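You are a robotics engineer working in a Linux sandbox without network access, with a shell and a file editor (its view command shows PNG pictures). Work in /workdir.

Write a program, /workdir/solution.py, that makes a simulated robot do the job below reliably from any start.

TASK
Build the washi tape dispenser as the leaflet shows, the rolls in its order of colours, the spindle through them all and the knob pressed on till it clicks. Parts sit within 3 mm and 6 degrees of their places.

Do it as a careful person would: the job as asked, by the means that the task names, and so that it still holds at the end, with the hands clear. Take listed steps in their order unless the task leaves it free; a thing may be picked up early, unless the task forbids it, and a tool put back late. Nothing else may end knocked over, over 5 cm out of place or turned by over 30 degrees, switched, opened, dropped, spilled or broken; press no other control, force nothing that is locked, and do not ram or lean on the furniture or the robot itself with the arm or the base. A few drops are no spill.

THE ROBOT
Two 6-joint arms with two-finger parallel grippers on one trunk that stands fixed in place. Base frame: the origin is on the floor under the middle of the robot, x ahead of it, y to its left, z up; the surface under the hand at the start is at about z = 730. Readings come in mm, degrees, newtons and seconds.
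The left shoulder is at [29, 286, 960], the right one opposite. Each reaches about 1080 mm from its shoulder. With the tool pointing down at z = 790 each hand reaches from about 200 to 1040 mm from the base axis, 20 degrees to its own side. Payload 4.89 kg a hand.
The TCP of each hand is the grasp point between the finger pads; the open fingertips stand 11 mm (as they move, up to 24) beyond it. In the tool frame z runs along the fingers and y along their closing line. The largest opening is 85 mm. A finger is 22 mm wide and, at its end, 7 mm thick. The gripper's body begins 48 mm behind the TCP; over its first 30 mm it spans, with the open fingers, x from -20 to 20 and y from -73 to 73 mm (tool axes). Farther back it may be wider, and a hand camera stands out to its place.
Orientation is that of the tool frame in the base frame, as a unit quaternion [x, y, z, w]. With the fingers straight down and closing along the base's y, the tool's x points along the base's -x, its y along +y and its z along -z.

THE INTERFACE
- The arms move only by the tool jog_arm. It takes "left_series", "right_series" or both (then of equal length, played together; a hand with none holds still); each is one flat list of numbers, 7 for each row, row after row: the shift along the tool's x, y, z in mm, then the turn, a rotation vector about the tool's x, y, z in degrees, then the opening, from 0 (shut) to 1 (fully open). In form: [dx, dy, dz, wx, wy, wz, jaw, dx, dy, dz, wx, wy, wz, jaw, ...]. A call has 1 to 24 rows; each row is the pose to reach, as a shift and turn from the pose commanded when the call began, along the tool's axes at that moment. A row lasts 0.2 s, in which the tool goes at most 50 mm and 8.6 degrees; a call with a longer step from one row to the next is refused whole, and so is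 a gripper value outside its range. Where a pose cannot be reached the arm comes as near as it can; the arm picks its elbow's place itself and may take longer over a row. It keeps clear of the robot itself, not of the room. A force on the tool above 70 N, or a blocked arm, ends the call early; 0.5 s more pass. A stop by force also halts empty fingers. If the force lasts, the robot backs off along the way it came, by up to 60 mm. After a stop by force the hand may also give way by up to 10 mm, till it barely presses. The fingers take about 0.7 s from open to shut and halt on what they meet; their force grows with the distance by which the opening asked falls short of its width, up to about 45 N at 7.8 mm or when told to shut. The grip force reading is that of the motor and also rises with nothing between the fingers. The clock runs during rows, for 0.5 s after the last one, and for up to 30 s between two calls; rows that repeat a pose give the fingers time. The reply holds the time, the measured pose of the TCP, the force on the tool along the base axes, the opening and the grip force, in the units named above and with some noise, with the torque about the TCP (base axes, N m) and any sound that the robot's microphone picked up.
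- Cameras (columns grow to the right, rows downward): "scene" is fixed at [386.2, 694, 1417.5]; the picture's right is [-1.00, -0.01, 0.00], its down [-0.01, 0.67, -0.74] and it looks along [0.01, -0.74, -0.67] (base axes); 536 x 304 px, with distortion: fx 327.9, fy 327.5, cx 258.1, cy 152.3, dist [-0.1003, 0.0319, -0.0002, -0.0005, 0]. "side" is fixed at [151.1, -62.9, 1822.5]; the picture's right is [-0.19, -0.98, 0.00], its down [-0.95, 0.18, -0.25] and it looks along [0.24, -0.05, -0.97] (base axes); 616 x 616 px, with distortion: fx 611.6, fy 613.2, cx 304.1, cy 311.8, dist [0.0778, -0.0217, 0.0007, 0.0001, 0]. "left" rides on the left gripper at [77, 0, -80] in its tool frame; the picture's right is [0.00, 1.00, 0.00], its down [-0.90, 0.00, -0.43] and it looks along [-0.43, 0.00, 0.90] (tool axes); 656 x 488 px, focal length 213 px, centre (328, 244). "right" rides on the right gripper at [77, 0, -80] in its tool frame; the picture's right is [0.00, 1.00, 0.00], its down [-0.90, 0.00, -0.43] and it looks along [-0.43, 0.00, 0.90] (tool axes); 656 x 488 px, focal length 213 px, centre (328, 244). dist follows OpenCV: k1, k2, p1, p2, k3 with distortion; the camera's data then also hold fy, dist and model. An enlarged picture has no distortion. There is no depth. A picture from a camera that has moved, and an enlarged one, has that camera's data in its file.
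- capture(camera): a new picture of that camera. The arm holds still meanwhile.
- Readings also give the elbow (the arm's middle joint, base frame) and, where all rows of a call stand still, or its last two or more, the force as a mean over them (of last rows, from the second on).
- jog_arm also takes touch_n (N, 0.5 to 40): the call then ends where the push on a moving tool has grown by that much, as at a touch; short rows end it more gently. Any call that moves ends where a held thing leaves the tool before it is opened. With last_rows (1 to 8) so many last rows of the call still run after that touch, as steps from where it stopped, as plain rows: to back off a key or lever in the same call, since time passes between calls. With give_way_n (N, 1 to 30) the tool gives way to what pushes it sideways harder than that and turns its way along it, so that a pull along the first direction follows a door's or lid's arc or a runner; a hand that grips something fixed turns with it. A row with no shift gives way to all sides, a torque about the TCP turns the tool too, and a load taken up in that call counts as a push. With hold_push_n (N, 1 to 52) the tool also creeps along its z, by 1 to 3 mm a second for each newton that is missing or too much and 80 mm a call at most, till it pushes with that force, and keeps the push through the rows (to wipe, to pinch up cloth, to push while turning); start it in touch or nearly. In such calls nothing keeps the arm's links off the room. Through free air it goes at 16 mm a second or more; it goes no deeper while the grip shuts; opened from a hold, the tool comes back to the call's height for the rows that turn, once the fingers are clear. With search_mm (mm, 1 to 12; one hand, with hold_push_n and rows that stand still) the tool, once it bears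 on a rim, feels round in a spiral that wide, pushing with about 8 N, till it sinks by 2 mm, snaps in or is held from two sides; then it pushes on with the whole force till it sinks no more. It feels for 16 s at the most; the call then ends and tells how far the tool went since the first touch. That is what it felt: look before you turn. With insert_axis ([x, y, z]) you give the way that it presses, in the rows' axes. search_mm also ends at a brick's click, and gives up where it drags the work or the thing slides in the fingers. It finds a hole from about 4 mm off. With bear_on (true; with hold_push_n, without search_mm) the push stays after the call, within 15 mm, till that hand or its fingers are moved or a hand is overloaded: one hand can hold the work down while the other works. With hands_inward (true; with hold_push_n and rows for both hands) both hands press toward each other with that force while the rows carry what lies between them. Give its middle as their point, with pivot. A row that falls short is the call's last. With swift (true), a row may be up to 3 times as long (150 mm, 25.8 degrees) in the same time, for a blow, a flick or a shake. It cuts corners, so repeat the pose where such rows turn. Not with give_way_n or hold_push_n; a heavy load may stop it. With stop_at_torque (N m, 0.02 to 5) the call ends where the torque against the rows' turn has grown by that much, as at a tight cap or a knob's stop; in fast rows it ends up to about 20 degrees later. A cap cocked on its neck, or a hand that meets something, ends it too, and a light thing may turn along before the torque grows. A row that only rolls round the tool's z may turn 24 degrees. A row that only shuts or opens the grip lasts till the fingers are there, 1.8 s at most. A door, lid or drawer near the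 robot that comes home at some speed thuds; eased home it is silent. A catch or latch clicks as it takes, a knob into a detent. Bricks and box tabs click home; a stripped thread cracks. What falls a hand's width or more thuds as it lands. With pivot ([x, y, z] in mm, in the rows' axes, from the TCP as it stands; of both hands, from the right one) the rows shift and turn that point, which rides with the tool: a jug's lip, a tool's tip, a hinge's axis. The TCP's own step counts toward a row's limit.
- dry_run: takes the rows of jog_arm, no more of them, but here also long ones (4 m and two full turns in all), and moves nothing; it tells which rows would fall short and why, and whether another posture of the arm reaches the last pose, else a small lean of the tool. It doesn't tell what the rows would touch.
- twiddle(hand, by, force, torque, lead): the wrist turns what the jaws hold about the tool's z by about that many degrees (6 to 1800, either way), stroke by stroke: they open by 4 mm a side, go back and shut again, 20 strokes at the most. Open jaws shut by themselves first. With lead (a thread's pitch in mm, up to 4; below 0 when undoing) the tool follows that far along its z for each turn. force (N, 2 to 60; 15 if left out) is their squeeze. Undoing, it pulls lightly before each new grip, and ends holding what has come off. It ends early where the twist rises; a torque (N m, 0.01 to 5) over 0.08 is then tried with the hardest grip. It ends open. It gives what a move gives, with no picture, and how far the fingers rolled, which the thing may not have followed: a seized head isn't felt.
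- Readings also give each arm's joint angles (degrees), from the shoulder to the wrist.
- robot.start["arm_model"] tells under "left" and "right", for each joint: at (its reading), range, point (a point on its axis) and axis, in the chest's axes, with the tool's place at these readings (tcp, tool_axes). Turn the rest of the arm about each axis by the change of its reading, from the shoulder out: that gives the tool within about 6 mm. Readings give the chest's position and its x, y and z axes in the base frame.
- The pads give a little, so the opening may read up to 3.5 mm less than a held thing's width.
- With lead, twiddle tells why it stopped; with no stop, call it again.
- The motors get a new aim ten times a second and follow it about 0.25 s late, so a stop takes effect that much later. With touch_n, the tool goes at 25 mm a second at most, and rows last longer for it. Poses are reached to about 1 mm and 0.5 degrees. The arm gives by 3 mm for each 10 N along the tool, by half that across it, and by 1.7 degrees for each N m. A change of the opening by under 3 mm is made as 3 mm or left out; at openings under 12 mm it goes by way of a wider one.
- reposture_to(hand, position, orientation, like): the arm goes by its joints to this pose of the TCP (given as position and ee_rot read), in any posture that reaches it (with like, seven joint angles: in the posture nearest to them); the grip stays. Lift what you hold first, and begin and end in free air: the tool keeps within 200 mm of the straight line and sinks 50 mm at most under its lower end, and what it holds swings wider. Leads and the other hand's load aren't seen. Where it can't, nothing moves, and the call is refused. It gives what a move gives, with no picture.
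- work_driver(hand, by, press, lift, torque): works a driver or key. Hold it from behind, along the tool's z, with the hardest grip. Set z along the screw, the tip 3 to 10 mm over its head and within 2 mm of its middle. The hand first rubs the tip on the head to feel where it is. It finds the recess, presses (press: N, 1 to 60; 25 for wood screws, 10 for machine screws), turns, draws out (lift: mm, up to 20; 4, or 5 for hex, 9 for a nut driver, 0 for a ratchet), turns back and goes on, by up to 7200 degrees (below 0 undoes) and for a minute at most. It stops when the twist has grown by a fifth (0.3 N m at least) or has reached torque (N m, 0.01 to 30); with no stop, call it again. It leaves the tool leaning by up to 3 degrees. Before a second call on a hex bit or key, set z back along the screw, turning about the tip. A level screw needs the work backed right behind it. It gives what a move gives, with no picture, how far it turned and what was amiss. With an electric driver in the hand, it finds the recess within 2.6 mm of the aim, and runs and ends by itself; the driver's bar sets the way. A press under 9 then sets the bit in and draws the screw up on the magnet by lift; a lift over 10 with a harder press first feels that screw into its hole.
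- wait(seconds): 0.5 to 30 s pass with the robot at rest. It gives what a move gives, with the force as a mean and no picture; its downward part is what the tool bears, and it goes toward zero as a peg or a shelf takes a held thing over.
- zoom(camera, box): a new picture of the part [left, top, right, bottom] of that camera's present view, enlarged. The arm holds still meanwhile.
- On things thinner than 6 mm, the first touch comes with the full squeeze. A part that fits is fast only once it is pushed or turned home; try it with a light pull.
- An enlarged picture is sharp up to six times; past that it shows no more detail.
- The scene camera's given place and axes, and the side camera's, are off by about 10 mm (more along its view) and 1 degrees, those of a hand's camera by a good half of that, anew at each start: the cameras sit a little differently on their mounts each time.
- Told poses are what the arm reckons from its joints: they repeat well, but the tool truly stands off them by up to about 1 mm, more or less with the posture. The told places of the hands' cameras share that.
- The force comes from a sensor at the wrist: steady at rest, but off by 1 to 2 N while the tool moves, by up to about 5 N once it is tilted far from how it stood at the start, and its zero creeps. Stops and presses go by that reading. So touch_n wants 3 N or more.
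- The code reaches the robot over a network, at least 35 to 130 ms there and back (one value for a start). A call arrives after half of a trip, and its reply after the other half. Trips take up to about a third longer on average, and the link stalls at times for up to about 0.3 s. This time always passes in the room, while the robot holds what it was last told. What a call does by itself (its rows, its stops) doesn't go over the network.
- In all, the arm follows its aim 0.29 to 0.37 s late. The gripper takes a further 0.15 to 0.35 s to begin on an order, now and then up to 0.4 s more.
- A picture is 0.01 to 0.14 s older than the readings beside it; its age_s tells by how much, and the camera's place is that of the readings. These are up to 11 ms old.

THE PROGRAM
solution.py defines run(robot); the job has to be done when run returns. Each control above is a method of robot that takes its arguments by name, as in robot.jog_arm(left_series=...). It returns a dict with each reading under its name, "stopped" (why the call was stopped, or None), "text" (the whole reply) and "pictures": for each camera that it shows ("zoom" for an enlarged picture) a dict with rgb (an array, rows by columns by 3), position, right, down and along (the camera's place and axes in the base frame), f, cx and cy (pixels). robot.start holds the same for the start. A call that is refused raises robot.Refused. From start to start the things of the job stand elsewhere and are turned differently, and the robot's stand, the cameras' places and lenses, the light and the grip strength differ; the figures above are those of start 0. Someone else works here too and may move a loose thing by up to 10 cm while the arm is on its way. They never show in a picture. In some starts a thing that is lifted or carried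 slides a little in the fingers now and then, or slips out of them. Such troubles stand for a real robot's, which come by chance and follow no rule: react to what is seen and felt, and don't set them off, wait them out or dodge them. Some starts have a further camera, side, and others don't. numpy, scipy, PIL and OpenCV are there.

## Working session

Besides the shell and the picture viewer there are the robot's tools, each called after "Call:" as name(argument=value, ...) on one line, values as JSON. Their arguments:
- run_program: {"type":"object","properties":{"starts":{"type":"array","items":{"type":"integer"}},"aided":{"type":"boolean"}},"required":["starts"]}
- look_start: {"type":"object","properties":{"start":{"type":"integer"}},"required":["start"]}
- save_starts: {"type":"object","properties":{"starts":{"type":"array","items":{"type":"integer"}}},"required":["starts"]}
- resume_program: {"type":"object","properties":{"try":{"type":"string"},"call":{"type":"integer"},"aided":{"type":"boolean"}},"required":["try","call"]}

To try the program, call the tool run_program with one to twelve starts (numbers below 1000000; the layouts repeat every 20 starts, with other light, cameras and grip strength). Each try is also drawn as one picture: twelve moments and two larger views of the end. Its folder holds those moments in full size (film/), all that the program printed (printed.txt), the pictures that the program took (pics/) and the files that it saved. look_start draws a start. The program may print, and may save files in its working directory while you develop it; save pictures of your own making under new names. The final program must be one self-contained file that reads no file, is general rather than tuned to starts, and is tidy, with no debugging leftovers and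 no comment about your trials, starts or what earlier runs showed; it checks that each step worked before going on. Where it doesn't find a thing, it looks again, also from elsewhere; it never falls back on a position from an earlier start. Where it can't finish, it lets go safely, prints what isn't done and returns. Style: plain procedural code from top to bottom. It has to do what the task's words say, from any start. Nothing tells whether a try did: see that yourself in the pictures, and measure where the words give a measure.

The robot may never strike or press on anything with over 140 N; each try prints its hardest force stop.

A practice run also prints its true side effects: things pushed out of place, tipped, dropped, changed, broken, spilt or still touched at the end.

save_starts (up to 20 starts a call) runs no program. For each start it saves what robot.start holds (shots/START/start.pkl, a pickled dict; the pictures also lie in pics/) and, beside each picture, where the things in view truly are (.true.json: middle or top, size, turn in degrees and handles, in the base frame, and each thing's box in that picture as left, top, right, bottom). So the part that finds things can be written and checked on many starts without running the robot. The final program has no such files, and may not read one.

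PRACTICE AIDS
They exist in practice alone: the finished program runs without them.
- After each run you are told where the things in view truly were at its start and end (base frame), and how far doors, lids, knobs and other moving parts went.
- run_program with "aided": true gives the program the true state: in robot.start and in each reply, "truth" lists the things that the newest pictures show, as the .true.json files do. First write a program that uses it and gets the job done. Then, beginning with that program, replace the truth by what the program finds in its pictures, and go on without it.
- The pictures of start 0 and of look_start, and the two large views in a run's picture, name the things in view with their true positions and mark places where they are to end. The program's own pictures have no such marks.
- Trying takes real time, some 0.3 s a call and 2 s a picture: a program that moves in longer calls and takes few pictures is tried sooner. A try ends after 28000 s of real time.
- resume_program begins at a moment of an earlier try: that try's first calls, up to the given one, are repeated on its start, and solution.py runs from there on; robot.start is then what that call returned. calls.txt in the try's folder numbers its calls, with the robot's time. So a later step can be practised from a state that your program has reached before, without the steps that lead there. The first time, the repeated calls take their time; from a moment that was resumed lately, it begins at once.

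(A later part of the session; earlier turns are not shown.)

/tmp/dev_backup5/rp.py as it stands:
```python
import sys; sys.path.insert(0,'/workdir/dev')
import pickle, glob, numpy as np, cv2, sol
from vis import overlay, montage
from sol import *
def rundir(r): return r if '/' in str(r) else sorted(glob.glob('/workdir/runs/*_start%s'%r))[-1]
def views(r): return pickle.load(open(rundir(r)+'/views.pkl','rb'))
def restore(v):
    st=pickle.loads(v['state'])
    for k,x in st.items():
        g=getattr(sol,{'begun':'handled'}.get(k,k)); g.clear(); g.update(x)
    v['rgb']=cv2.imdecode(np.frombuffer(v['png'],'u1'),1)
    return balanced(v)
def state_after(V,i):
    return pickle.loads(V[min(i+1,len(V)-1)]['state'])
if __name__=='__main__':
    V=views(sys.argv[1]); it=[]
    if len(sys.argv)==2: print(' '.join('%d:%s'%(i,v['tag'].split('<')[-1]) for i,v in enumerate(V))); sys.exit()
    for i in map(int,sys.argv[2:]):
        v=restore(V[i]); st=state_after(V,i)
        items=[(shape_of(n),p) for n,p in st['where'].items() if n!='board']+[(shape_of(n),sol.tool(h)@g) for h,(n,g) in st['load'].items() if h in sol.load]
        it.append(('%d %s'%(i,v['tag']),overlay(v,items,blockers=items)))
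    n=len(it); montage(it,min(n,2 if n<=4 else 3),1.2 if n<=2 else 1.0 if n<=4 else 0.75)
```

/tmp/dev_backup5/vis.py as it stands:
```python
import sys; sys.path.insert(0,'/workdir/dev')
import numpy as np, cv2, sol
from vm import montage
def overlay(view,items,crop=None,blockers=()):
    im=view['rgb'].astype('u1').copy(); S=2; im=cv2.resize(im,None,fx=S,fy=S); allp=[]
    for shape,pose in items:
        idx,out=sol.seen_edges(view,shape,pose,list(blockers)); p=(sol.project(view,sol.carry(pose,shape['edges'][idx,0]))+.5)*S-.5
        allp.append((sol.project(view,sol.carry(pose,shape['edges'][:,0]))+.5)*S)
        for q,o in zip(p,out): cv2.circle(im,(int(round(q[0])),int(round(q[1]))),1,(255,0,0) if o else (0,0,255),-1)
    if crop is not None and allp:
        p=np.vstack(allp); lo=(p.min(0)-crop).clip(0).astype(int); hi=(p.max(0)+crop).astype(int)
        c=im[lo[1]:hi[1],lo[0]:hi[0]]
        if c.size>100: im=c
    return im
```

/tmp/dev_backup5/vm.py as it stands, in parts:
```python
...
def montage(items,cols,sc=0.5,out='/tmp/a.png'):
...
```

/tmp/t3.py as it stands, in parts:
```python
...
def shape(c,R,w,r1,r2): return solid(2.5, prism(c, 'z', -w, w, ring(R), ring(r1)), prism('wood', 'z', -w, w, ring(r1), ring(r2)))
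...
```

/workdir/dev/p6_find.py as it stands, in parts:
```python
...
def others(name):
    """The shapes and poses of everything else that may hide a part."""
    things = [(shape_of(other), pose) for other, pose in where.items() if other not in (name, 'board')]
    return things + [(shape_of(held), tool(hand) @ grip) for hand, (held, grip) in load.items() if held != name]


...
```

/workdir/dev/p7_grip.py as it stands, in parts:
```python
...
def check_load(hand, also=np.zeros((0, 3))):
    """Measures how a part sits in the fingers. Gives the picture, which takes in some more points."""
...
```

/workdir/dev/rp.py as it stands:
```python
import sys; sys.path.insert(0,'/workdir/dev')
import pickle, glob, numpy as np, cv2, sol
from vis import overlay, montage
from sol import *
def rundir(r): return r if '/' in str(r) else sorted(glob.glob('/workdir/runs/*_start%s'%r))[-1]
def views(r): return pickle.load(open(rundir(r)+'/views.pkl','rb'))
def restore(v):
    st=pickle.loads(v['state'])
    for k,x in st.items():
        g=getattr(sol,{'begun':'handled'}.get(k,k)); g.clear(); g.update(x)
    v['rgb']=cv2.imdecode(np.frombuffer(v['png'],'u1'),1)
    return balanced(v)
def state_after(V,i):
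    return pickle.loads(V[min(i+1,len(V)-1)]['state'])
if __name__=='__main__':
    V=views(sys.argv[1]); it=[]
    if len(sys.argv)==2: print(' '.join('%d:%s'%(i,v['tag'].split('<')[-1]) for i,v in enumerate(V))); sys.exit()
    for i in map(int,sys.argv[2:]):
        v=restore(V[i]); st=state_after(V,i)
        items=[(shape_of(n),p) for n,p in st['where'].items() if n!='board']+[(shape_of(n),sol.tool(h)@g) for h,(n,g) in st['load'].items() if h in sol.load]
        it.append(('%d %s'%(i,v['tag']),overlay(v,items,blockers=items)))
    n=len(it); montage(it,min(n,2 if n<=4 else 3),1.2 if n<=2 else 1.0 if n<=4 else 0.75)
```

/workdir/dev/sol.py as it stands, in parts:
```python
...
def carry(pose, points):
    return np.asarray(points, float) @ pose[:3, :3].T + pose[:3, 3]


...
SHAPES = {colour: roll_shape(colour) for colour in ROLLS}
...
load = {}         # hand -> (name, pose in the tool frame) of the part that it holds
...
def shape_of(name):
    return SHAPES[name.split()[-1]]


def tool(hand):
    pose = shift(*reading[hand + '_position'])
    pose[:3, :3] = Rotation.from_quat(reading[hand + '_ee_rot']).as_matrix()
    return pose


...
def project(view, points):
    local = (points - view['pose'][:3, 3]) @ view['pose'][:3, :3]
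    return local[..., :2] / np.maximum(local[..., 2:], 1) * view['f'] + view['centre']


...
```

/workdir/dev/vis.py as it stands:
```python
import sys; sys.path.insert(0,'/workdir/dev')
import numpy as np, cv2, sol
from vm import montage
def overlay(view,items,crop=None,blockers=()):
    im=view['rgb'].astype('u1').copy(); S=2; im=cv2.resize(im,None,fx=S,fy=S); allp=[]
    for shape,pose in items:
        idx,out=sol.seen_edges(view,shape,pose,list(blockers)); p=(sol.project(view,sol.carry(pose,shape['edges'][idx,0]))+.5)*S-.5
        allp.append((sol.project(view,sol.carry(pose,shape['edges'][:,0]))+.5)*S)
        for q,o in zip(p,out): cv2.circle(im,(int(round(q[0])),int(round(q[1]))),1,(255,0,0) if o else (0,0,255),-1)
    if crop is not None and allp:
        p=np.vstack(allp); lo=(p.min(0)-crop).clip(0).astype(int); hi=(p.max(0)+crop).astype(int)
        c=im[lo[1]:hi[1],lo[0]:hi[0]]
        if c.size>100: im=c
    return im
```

```bash
cd /workdir; grep -H "hole?" runs/01[89]*/trace.txt runs/02*/trace.txt | sed 's/runs.//; s/.trace.txt: *hole?//; s/\[//; s/\]//' | awk '{printf "%s %.2f; ", $1, $2/$4}'; echo; echo; for d in runs/025*; do grep -E "seated\? (rail|bar)" $d/trace.txt | head -2 | cut -c10-120 | tr '\n' ' '; echo; done; cat > /tmp/t.py <<'E'
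import sys,time,re,glob; sys.path.insert(0,'/workdir/dev')
from rp import *
it=[]
for d in sorted(glob.glob('/workdir/runs/01[89]*')+glob.glob('/workdir/runs/02*')):
    R=[[float(x) for x in re.findall(r'[\d.]+',l)] for l in open(d+'/trace.txt') if 'hole?' in l]
    if not any(r[0]/r[2]<0.83 for r in R): continue
    V=views(d); I=[i for i,v in enumerate(V) if v['tag']=='check_load<fit_knob']
    for i,r in zip(I,R):
        if r[0]/r[2]<0.83:
            v=restore(V[i]); it.append(('%s %.2f'%(d[-11:],r[0]/r[2]),v['rgb']))
print(len(it)); montage(it[:12],4,0.55)
E
python3 /tmp/t.py
```

```text
018_start1 0.86; 018_start13 0.83; 018_start16 0.88; 018_start18 0.87; 018_start2 0.86; 018_start2 0.27; 018_start2 0.92; 018_start2 0.27; 018_start2 0.91; 018_start2 0.29; 018_start2 0.89; 018_start2 0.27; 018_start5 0.88; 018_start6 0.83; 019_start16 0.87; 019_start2 0.89; 019_start7 0.87; 019_start7 0.22; 019_start7 0.25; 019_start7 0.90; 019_start8 0.90; 019_start9 0.89; 019_start9 0.90; 019_start9 0.90; 019_start9 0.90; 019_start9 0.89; 019_start9 0.91; 019_start9 0.90; 019_start9 0.90; 019_start9 0.91; 019_start9 0.90; 019_start9 0.90; 020_start29 0.90; 020_start30 0.84; 020_start31 0.86; 020_start32 0.92; 020_start34 0.89; 020_start35 0.92; 020_start37 0.89; 020_start39 0.93; 021_start1 0.87; 021_start10 0.86; 021_start11 0.85; 021_start13 0.84; 021_start2 0.89; 021_start3 0.83; 021_start4 0.82; 021_start4 0.25; 021_start4 0.91; 021_start9 0.91; 025_start40 0.87; 025_start41 0.86; 025_start42 0.84; 025_start43 0.77; 025_start44 0.85; 025_start45 0.88; 025_start46 0.83; 025_start47 0.90; 025_start48 0.88; 025_start53 0.75; 025_start56 0.89; 025_start58 0.85; 

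 rail [[0.5, -0.3, -1.2], [-0.5, -0.3, -2.6]] [-0.5  0.   0.4]  bar [[-0.2, 0.9, -1.4], [0.3, 0.9, -1.0]] [ 0.1 -0.3 -0.2] 
 rail [[0.2, -0.1, -1.9], [0.2, -0.1, -1.9]] [ 0.  -1.9  0. ]  bar [[0.2, 0.9, 0.1], [-0.6, 0.9, -0.3]] [-0.1 -0.3  0.3] 
 rail [[1.7, -1.1, -2.0], [1.0, -1.1, -0.7]] [ 0.5 -2.5  0.2]  bar [[-0.1, -2.1, 0.4], [0.9, -2.1, -2.1]] [-0.9 -2.  -0.4] 

 rail [[1.7, 0.5, -2.2], [0.8, 0.5, -0.5]] [ 0.6 -2.7  0.3]  bar [[0.3, 1.1, -0.5], [0.4, 1.1, -1.0]] [-0.2  0.2 -0. ] 
 rail [[0.6, 0.9, 1.0], [-2.2, 0.8, -3.5]] [-1.6  1.7  1. ]  bar [[0.1, -0.7, -0.6], [-0.7, -0.7, -1.4]] [-0.3 -0.4  0.3] 
 rail [[0.4, 0.8, -1.5], [1.2, 0.8, -2.4]] [ -0.5 -55.2  -0.1]  rail [[-131.5, -140.7, -48.5], [-132.4, -140.7, -47.5]] [0.4 0.3 0.3] 
 rail [[0.6, 0.5, -2.3], [1.3, 0.5, -2.0]] [ -0.  -61.   -0.3]  rail [[-0.2, 0.7, -1.5], [0.5, 0.7, -1.1]] [ 0.1 -4.5 -0.3] 
 rail [[-0.5, 0.2, -1.0], [-1.4, 0.2, -0.8]] [0.1 1.  0.3]  bar [[0.1, -0.1, -0.5], [-1.1, -0.1, -1.9]] [-0.5 -0.1  0.4] 

 rail [[-1.4, -1.0, -1.4], [-1.3, -1.0, -1.0]] [ 0.1 -0.1 -0. ]  bar [[-0.4, -0.3, -1.0], [-0.7, -0.3, -0.8]] [0.1 0.  0.1] 
 rail [[0.3, -0.6, -1.3], [-0.2, -0.6, -0.9]] [  0.2 -60.7   0.1]  rail [[0.4, -0.4, -1.2], [-0.1, -0.4, -0.9]] [  0.2 -60.9   0.1] 
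11
```

View /tmp/a.png

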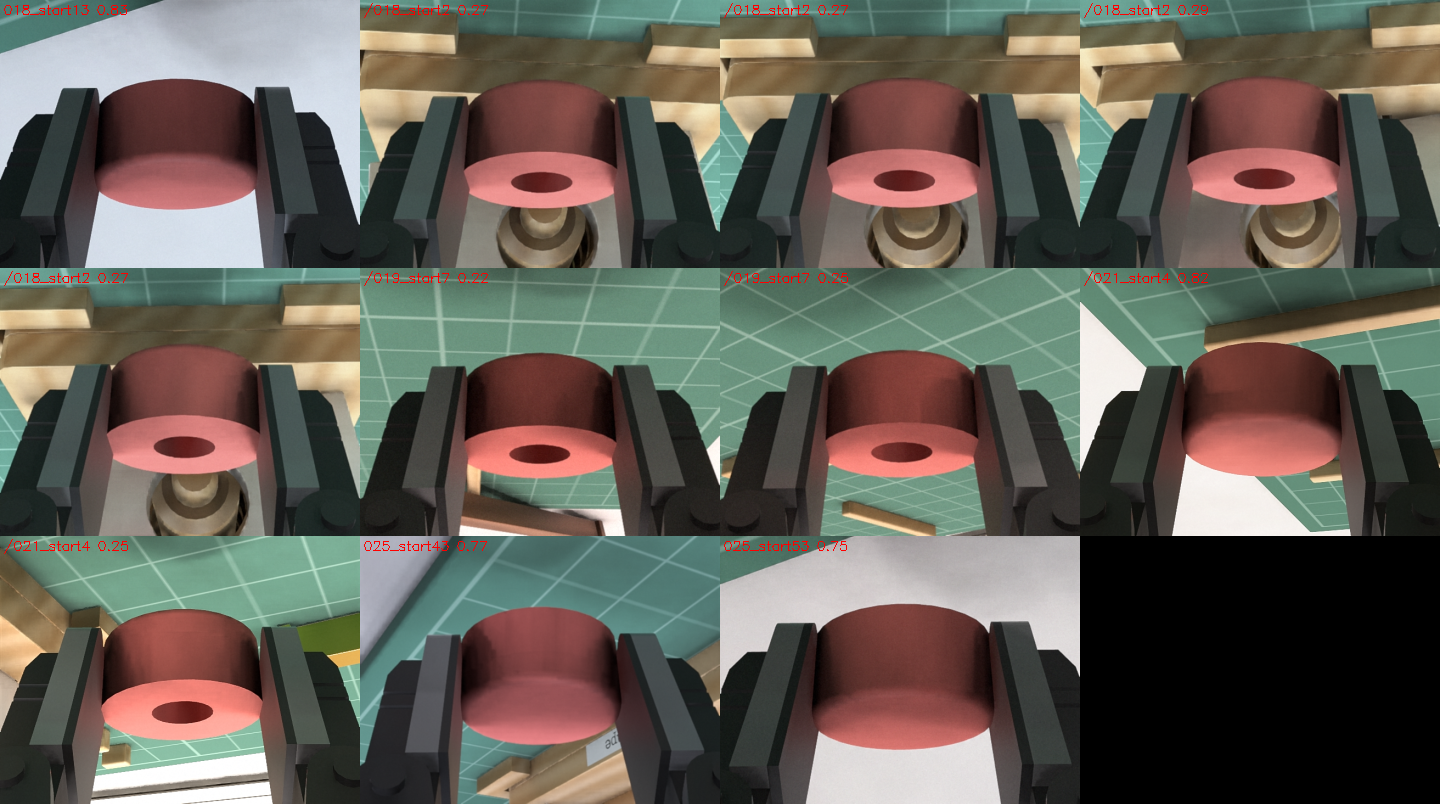

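```bash
cd /workdir; cat > /tmp/t.py <<'E'
import sys,time,re,glob; sys.path.insert(0,'/workdir/dev')
from rp import *
it=[]
for d in ['025_start44','025_start42','021_start10','025_start40']:
    V=views('/workdir/runs/'+d)
    I=[i for i,v in enumerate(V) if v['tag']=='check_load<aim_at_seat']
    i=I[-1]; v=restore(V[i]); g0=sol.load['left'][1]
    sol.photo=lambda *a:v
    check_load('left'); p=tool('left')@sol.load['left'][1]
    im=overlay(v,[(shape_of('bar'),p)],blockers=[])
    ends=project(v,carry(p,[[0,85,6],[0,-85,6]]))
    for e in ends:
        x,y=np.clip(e,[70,50],np.array(im.shape[1::-1])-[70,50]).astype(int)
        it.append((d,cv2.resize(im[y-50:y+50,x-70:x+70],(420,300),interpolation=cv2.INTER_NEAREST)))
    it.append((d,cv2.resize(im,(420,300))))
montage(it,3,1.0)
E
python3 /tmp/t.py; grep -E "bar" runs/025_start44/trace.txt | cut -c1-150
```

```text
  held bar 0.90 [ 0.  -2.1 -0.1] [ 0.1  0.1 24.6] [ 0.4 -0.2 23.6]
  held bar 0.78 [-0.  -0.9 -0.2] [ 1.1  0.4 30.4] [ 1.9  0.7 30.4]
  held bar 0.80 [ 0.1 -1.   0.3] [-0.2  0.7 27.5] [-0.7  0.  21.5]
  held bar 0.92 [-0.  -0.1 -0.1] [14.8 -0.5 26.9] [14.7  0.  26. ]
  survey bar 0.89 [524. 220. 746.]
  bar width 10.0
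  confirm bar 0.86 [524.8 219.6 744.7] tilt 5  t742 v80 c480
  hover bar 0.88 [524.8 219.7 744.7] tilt 5  t745 v81 c483
  took bar left 10.0 [ 0.3 -0.3  0.7  0.1  0.1 -0. ] tilt 5
  bar width 10.0
  held bar 0.90 [-0.  -1.6  0.1] [ 0.4 -0.2 23.6] [ 0.3  0.  22.2]
  lower bar 0 [0.1 0.1 9.3] [-0.3 -1.  -1.3]
  held bar 0.90 [ 0.  -2.1 -0.1] [ 0.1  0.1 24.6] [ 0.4 -0.2 23.6]
  lower bar 1.0 [ 0.8 -0.2 -0.9] [-1.  -0.4  0.1]
  confirm bar 0.93 [432.  -22.4 791.2] tilt 0  t778 v84 c506
  seated? bar [[0.3, 1.1, -0.5], [0.4, 1.1, -1.0]] [-0.2  0.2 -0. ]
  review {'spindle': 0.57, 'knob': 0.93, 'rail': 0.96, 'bar': 1.0}
```

View /tmp/a.png

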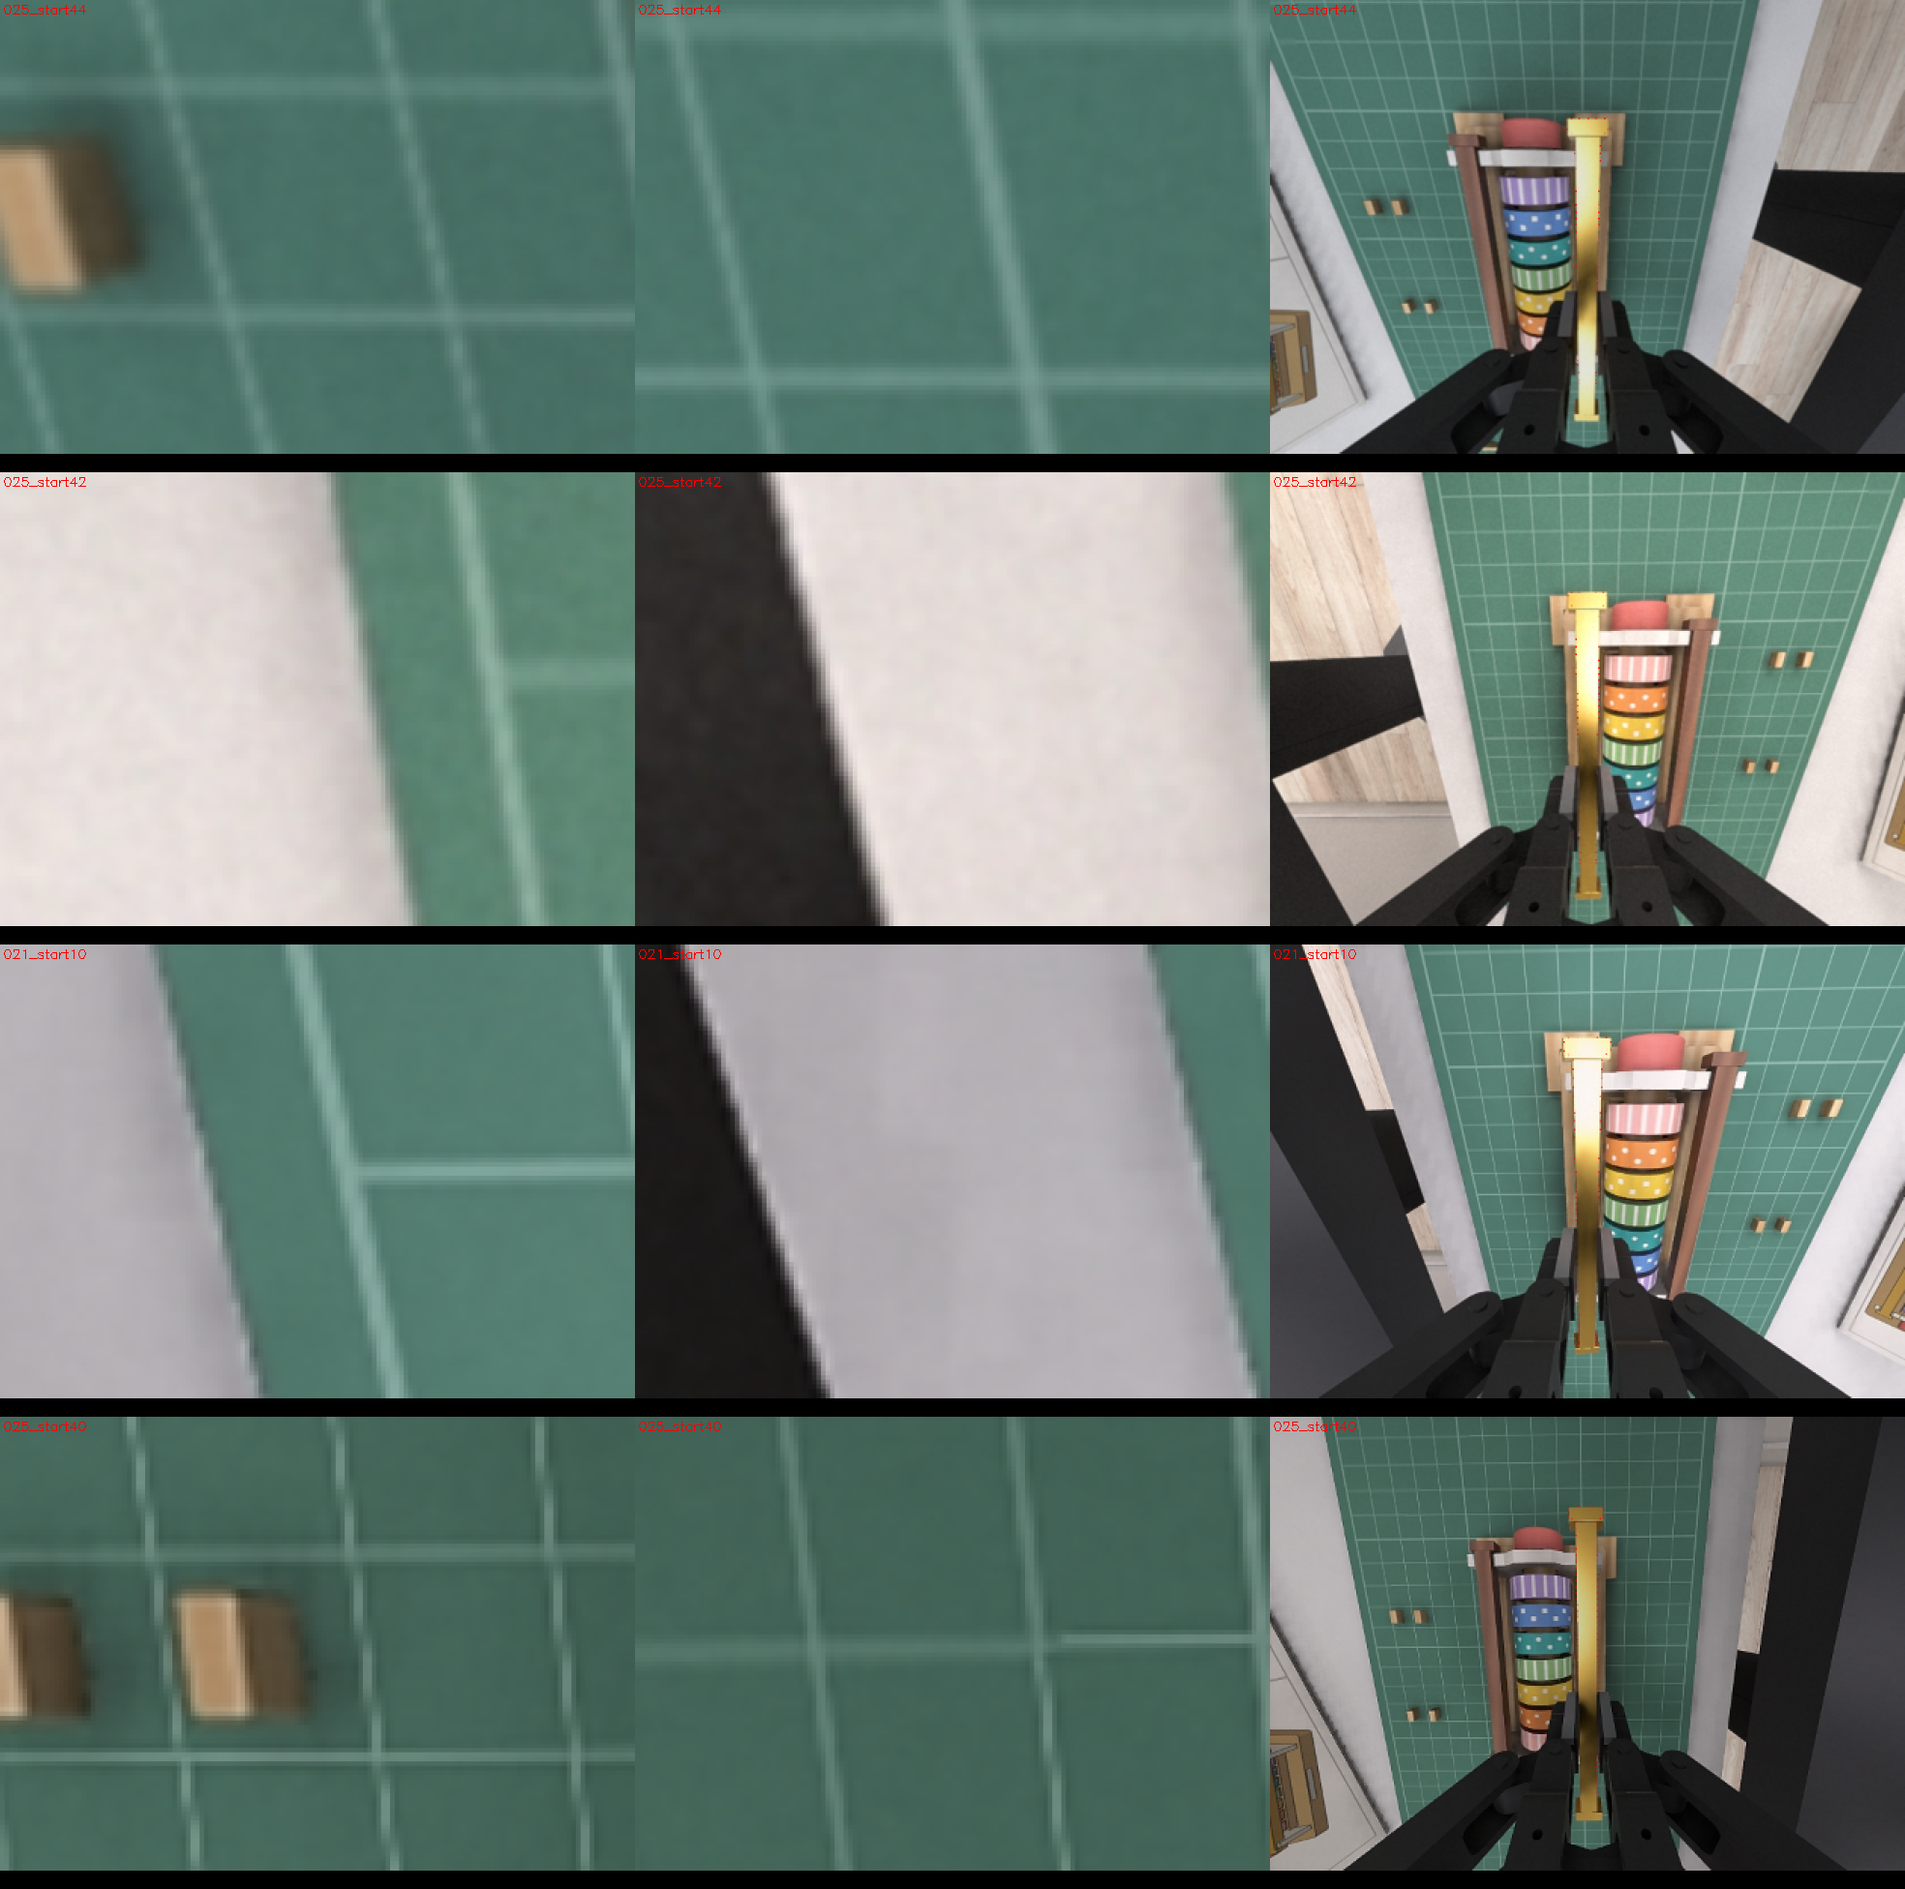

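```bash
cd /workdir; for d in runs/025* runs/021_start10; do echo -n "${d:5}: "; grep -E "^  base" $d/trace.txt | head -16 | sed 's/\[/ /; s/\]/ /' | awk '{printf "%s,%s ", $2, $3}'; echo; done; cat > /tmp/t.py <<'E'
import sys,time,re,glob; sys.path.insert(0,'/workdir/dev')
from rp import *
it=[]
for d in ['025_start44','025_start42']:
    V=views('/workdir/runs/'+d)
    I=[i for i,v in enumerate(V) if v['tag']=='check_load<aim_at_seat']
    i=I[-1]; st=state_after(V,i); v=restore(V[i]); b=st['where']['base']
    items=[(SHAPES['base'],b)]+[(shape_of(n),st['where'][n]) for n in ('left cheek','right cheek')]
    im=overlay(v,items,blockers=items+others('base')); h,w=im.shape[:2]
    it.append((d,cv2.resize(im[int(h*.18):int(h*.55),int(w*.27):int(w*.73)],None,fx=1.3,fy=1.3)))
montage(it,2,1.0)
E
python3 /tmp/t.py
```

```text
025_start40: -0.2,0.5 -0.,0.3 -0.1,0.7 -0.,0.5 0.,0.5 -0.3,0.5 -0.3,0. -0.2,0. -0.3,-0.4 0.1,-0.1 0.,0.5 -0.6,0.4 0.2,0.3 
025_start41: 0.3,0.3 -0.7,0.6 -0.2,0.5 -0.2,0.7 -0.3,0.5 -0.3,0.7 -0.3,0.3 -0.4,0.5 -0.4,-0. -0.9,0.2 -0.3,1.1 -0.3,1. -0.5,0.4 
025_start42: -0.1,0.4 0.2,-0. -0.6,0. -0.7,0.5 -0.7,0.3 -0.5,0.3 -0.8,0.1 -0.9,0.1 -0.7,0. -0.7,0.1 -0.7,-0.2 -0.7,-0.3 -0.6,-0.5 -1.3,0.4 -0.8,0.8 -0.4,0.6 
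025_start43: 0.1,0.6 0.3,0.4 0.1,0.1 0.2,-0.2 0.,0. -0.1,-0.1 0.1,-0.3 0.,-0.3 -0.3,-0.6 -0.2,-1.5 
025_start44: 0.1,0.3 0.7,0. -0.9,-0.7 -0.8,-0.6 -0.7,-0.6 -0.8,-0.6 -0.8,-0.8 -0.8,-0.8 -0.9,-0.9 -0.8,-1. -0.9,-1.3 -0.7,-1.4 -0.6,-1.4 -0.5,-2.3 -0.8,-2.7 -1.,-3. 
025_start45: 0.3,0.3 -0.,-0.1 0.2,-0.2 0.3,-0.4 0.1,-0.4 0.1,-0.6 0.1,-0.7 0.2,-1. 0.1,-1.1 0.5,-0.1 0.3,0.2 0.4,0. 0.9,0.5 
025_start46: 0.2,0.1 -0.2,0. 0.4,-0. 0.3,-0.1 0.4,-0.3 0.3,0. 0.2,-0.1 0.3,-0.2 0.3,-0.5 0.3,-0.6 0.2,-0.7 1.2,0. 0.7,0.6 0.6,0.6 0.7,0.8 0.5,0. 
025_start47: 0.2,0.4 -0.,0.4 -0.,0.3 -0.,0.2 0.2,0. 0.2,-0.2 0.,-0.2 -0.,-0.2 0.1,-0.5 -0.4,-0.1 0.4,0.3 0.5,-0.3 0.7,0.4 -0.2,1. 
025_start48: -0.1,0.2 -0.1,-0.2 0.1,-0.1 0.1,-0.2 0.1,-0.1 0.1,-0.4 0.1,-0.6 0.1,-0.6 0.2,-0.9 -0.2,-0.6 -0.1,0.3 0.2,0.6 -0.2,0.6 
025_start53: -0.1,0.2 0.2,-0. 0.4,0.3 0.2,0. -0.,0.1 0.1,0.3 -0.,-0. -0.,-0.2 0.3,-0.4 0.1,-0.6 0.,-0.8 -1.,-1. 
025_start56: 0.2,-0. 0.1,-0.3 -0.1,-0.3 -0.1,-0.4 -0.3,-0.2 -0.1,-0.4 -0.3,-0.4 0.,-0.7 -0.2,-1.1 0.5,-0.4 0.,0.3 0.6,0.2 -0.2,0.2 
025_start58: -0.1,0.5 0.1,-0.1 -0.1,-0.1 -0.1,0.3 -0.1,-0. -0.1,-0.3 -0.2,-0.6 0.,-0.5 -0.1,-0.9 0.1,0.1 -0.3,0.4 -0.1,-0.3 -0.5,0.2 -0.6,0.1 -0.5,0.3 
021_start10: 0.2,0.3 1.,0.2 0.3,0.1 -0.,0.4 0.1,0.4 -0.,0.2 0.2,0. 0.3,-0.2 -0.,-0.5 0.4,-0.6 0.4,-0. 0.1,0.2 0.,0.5 
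```

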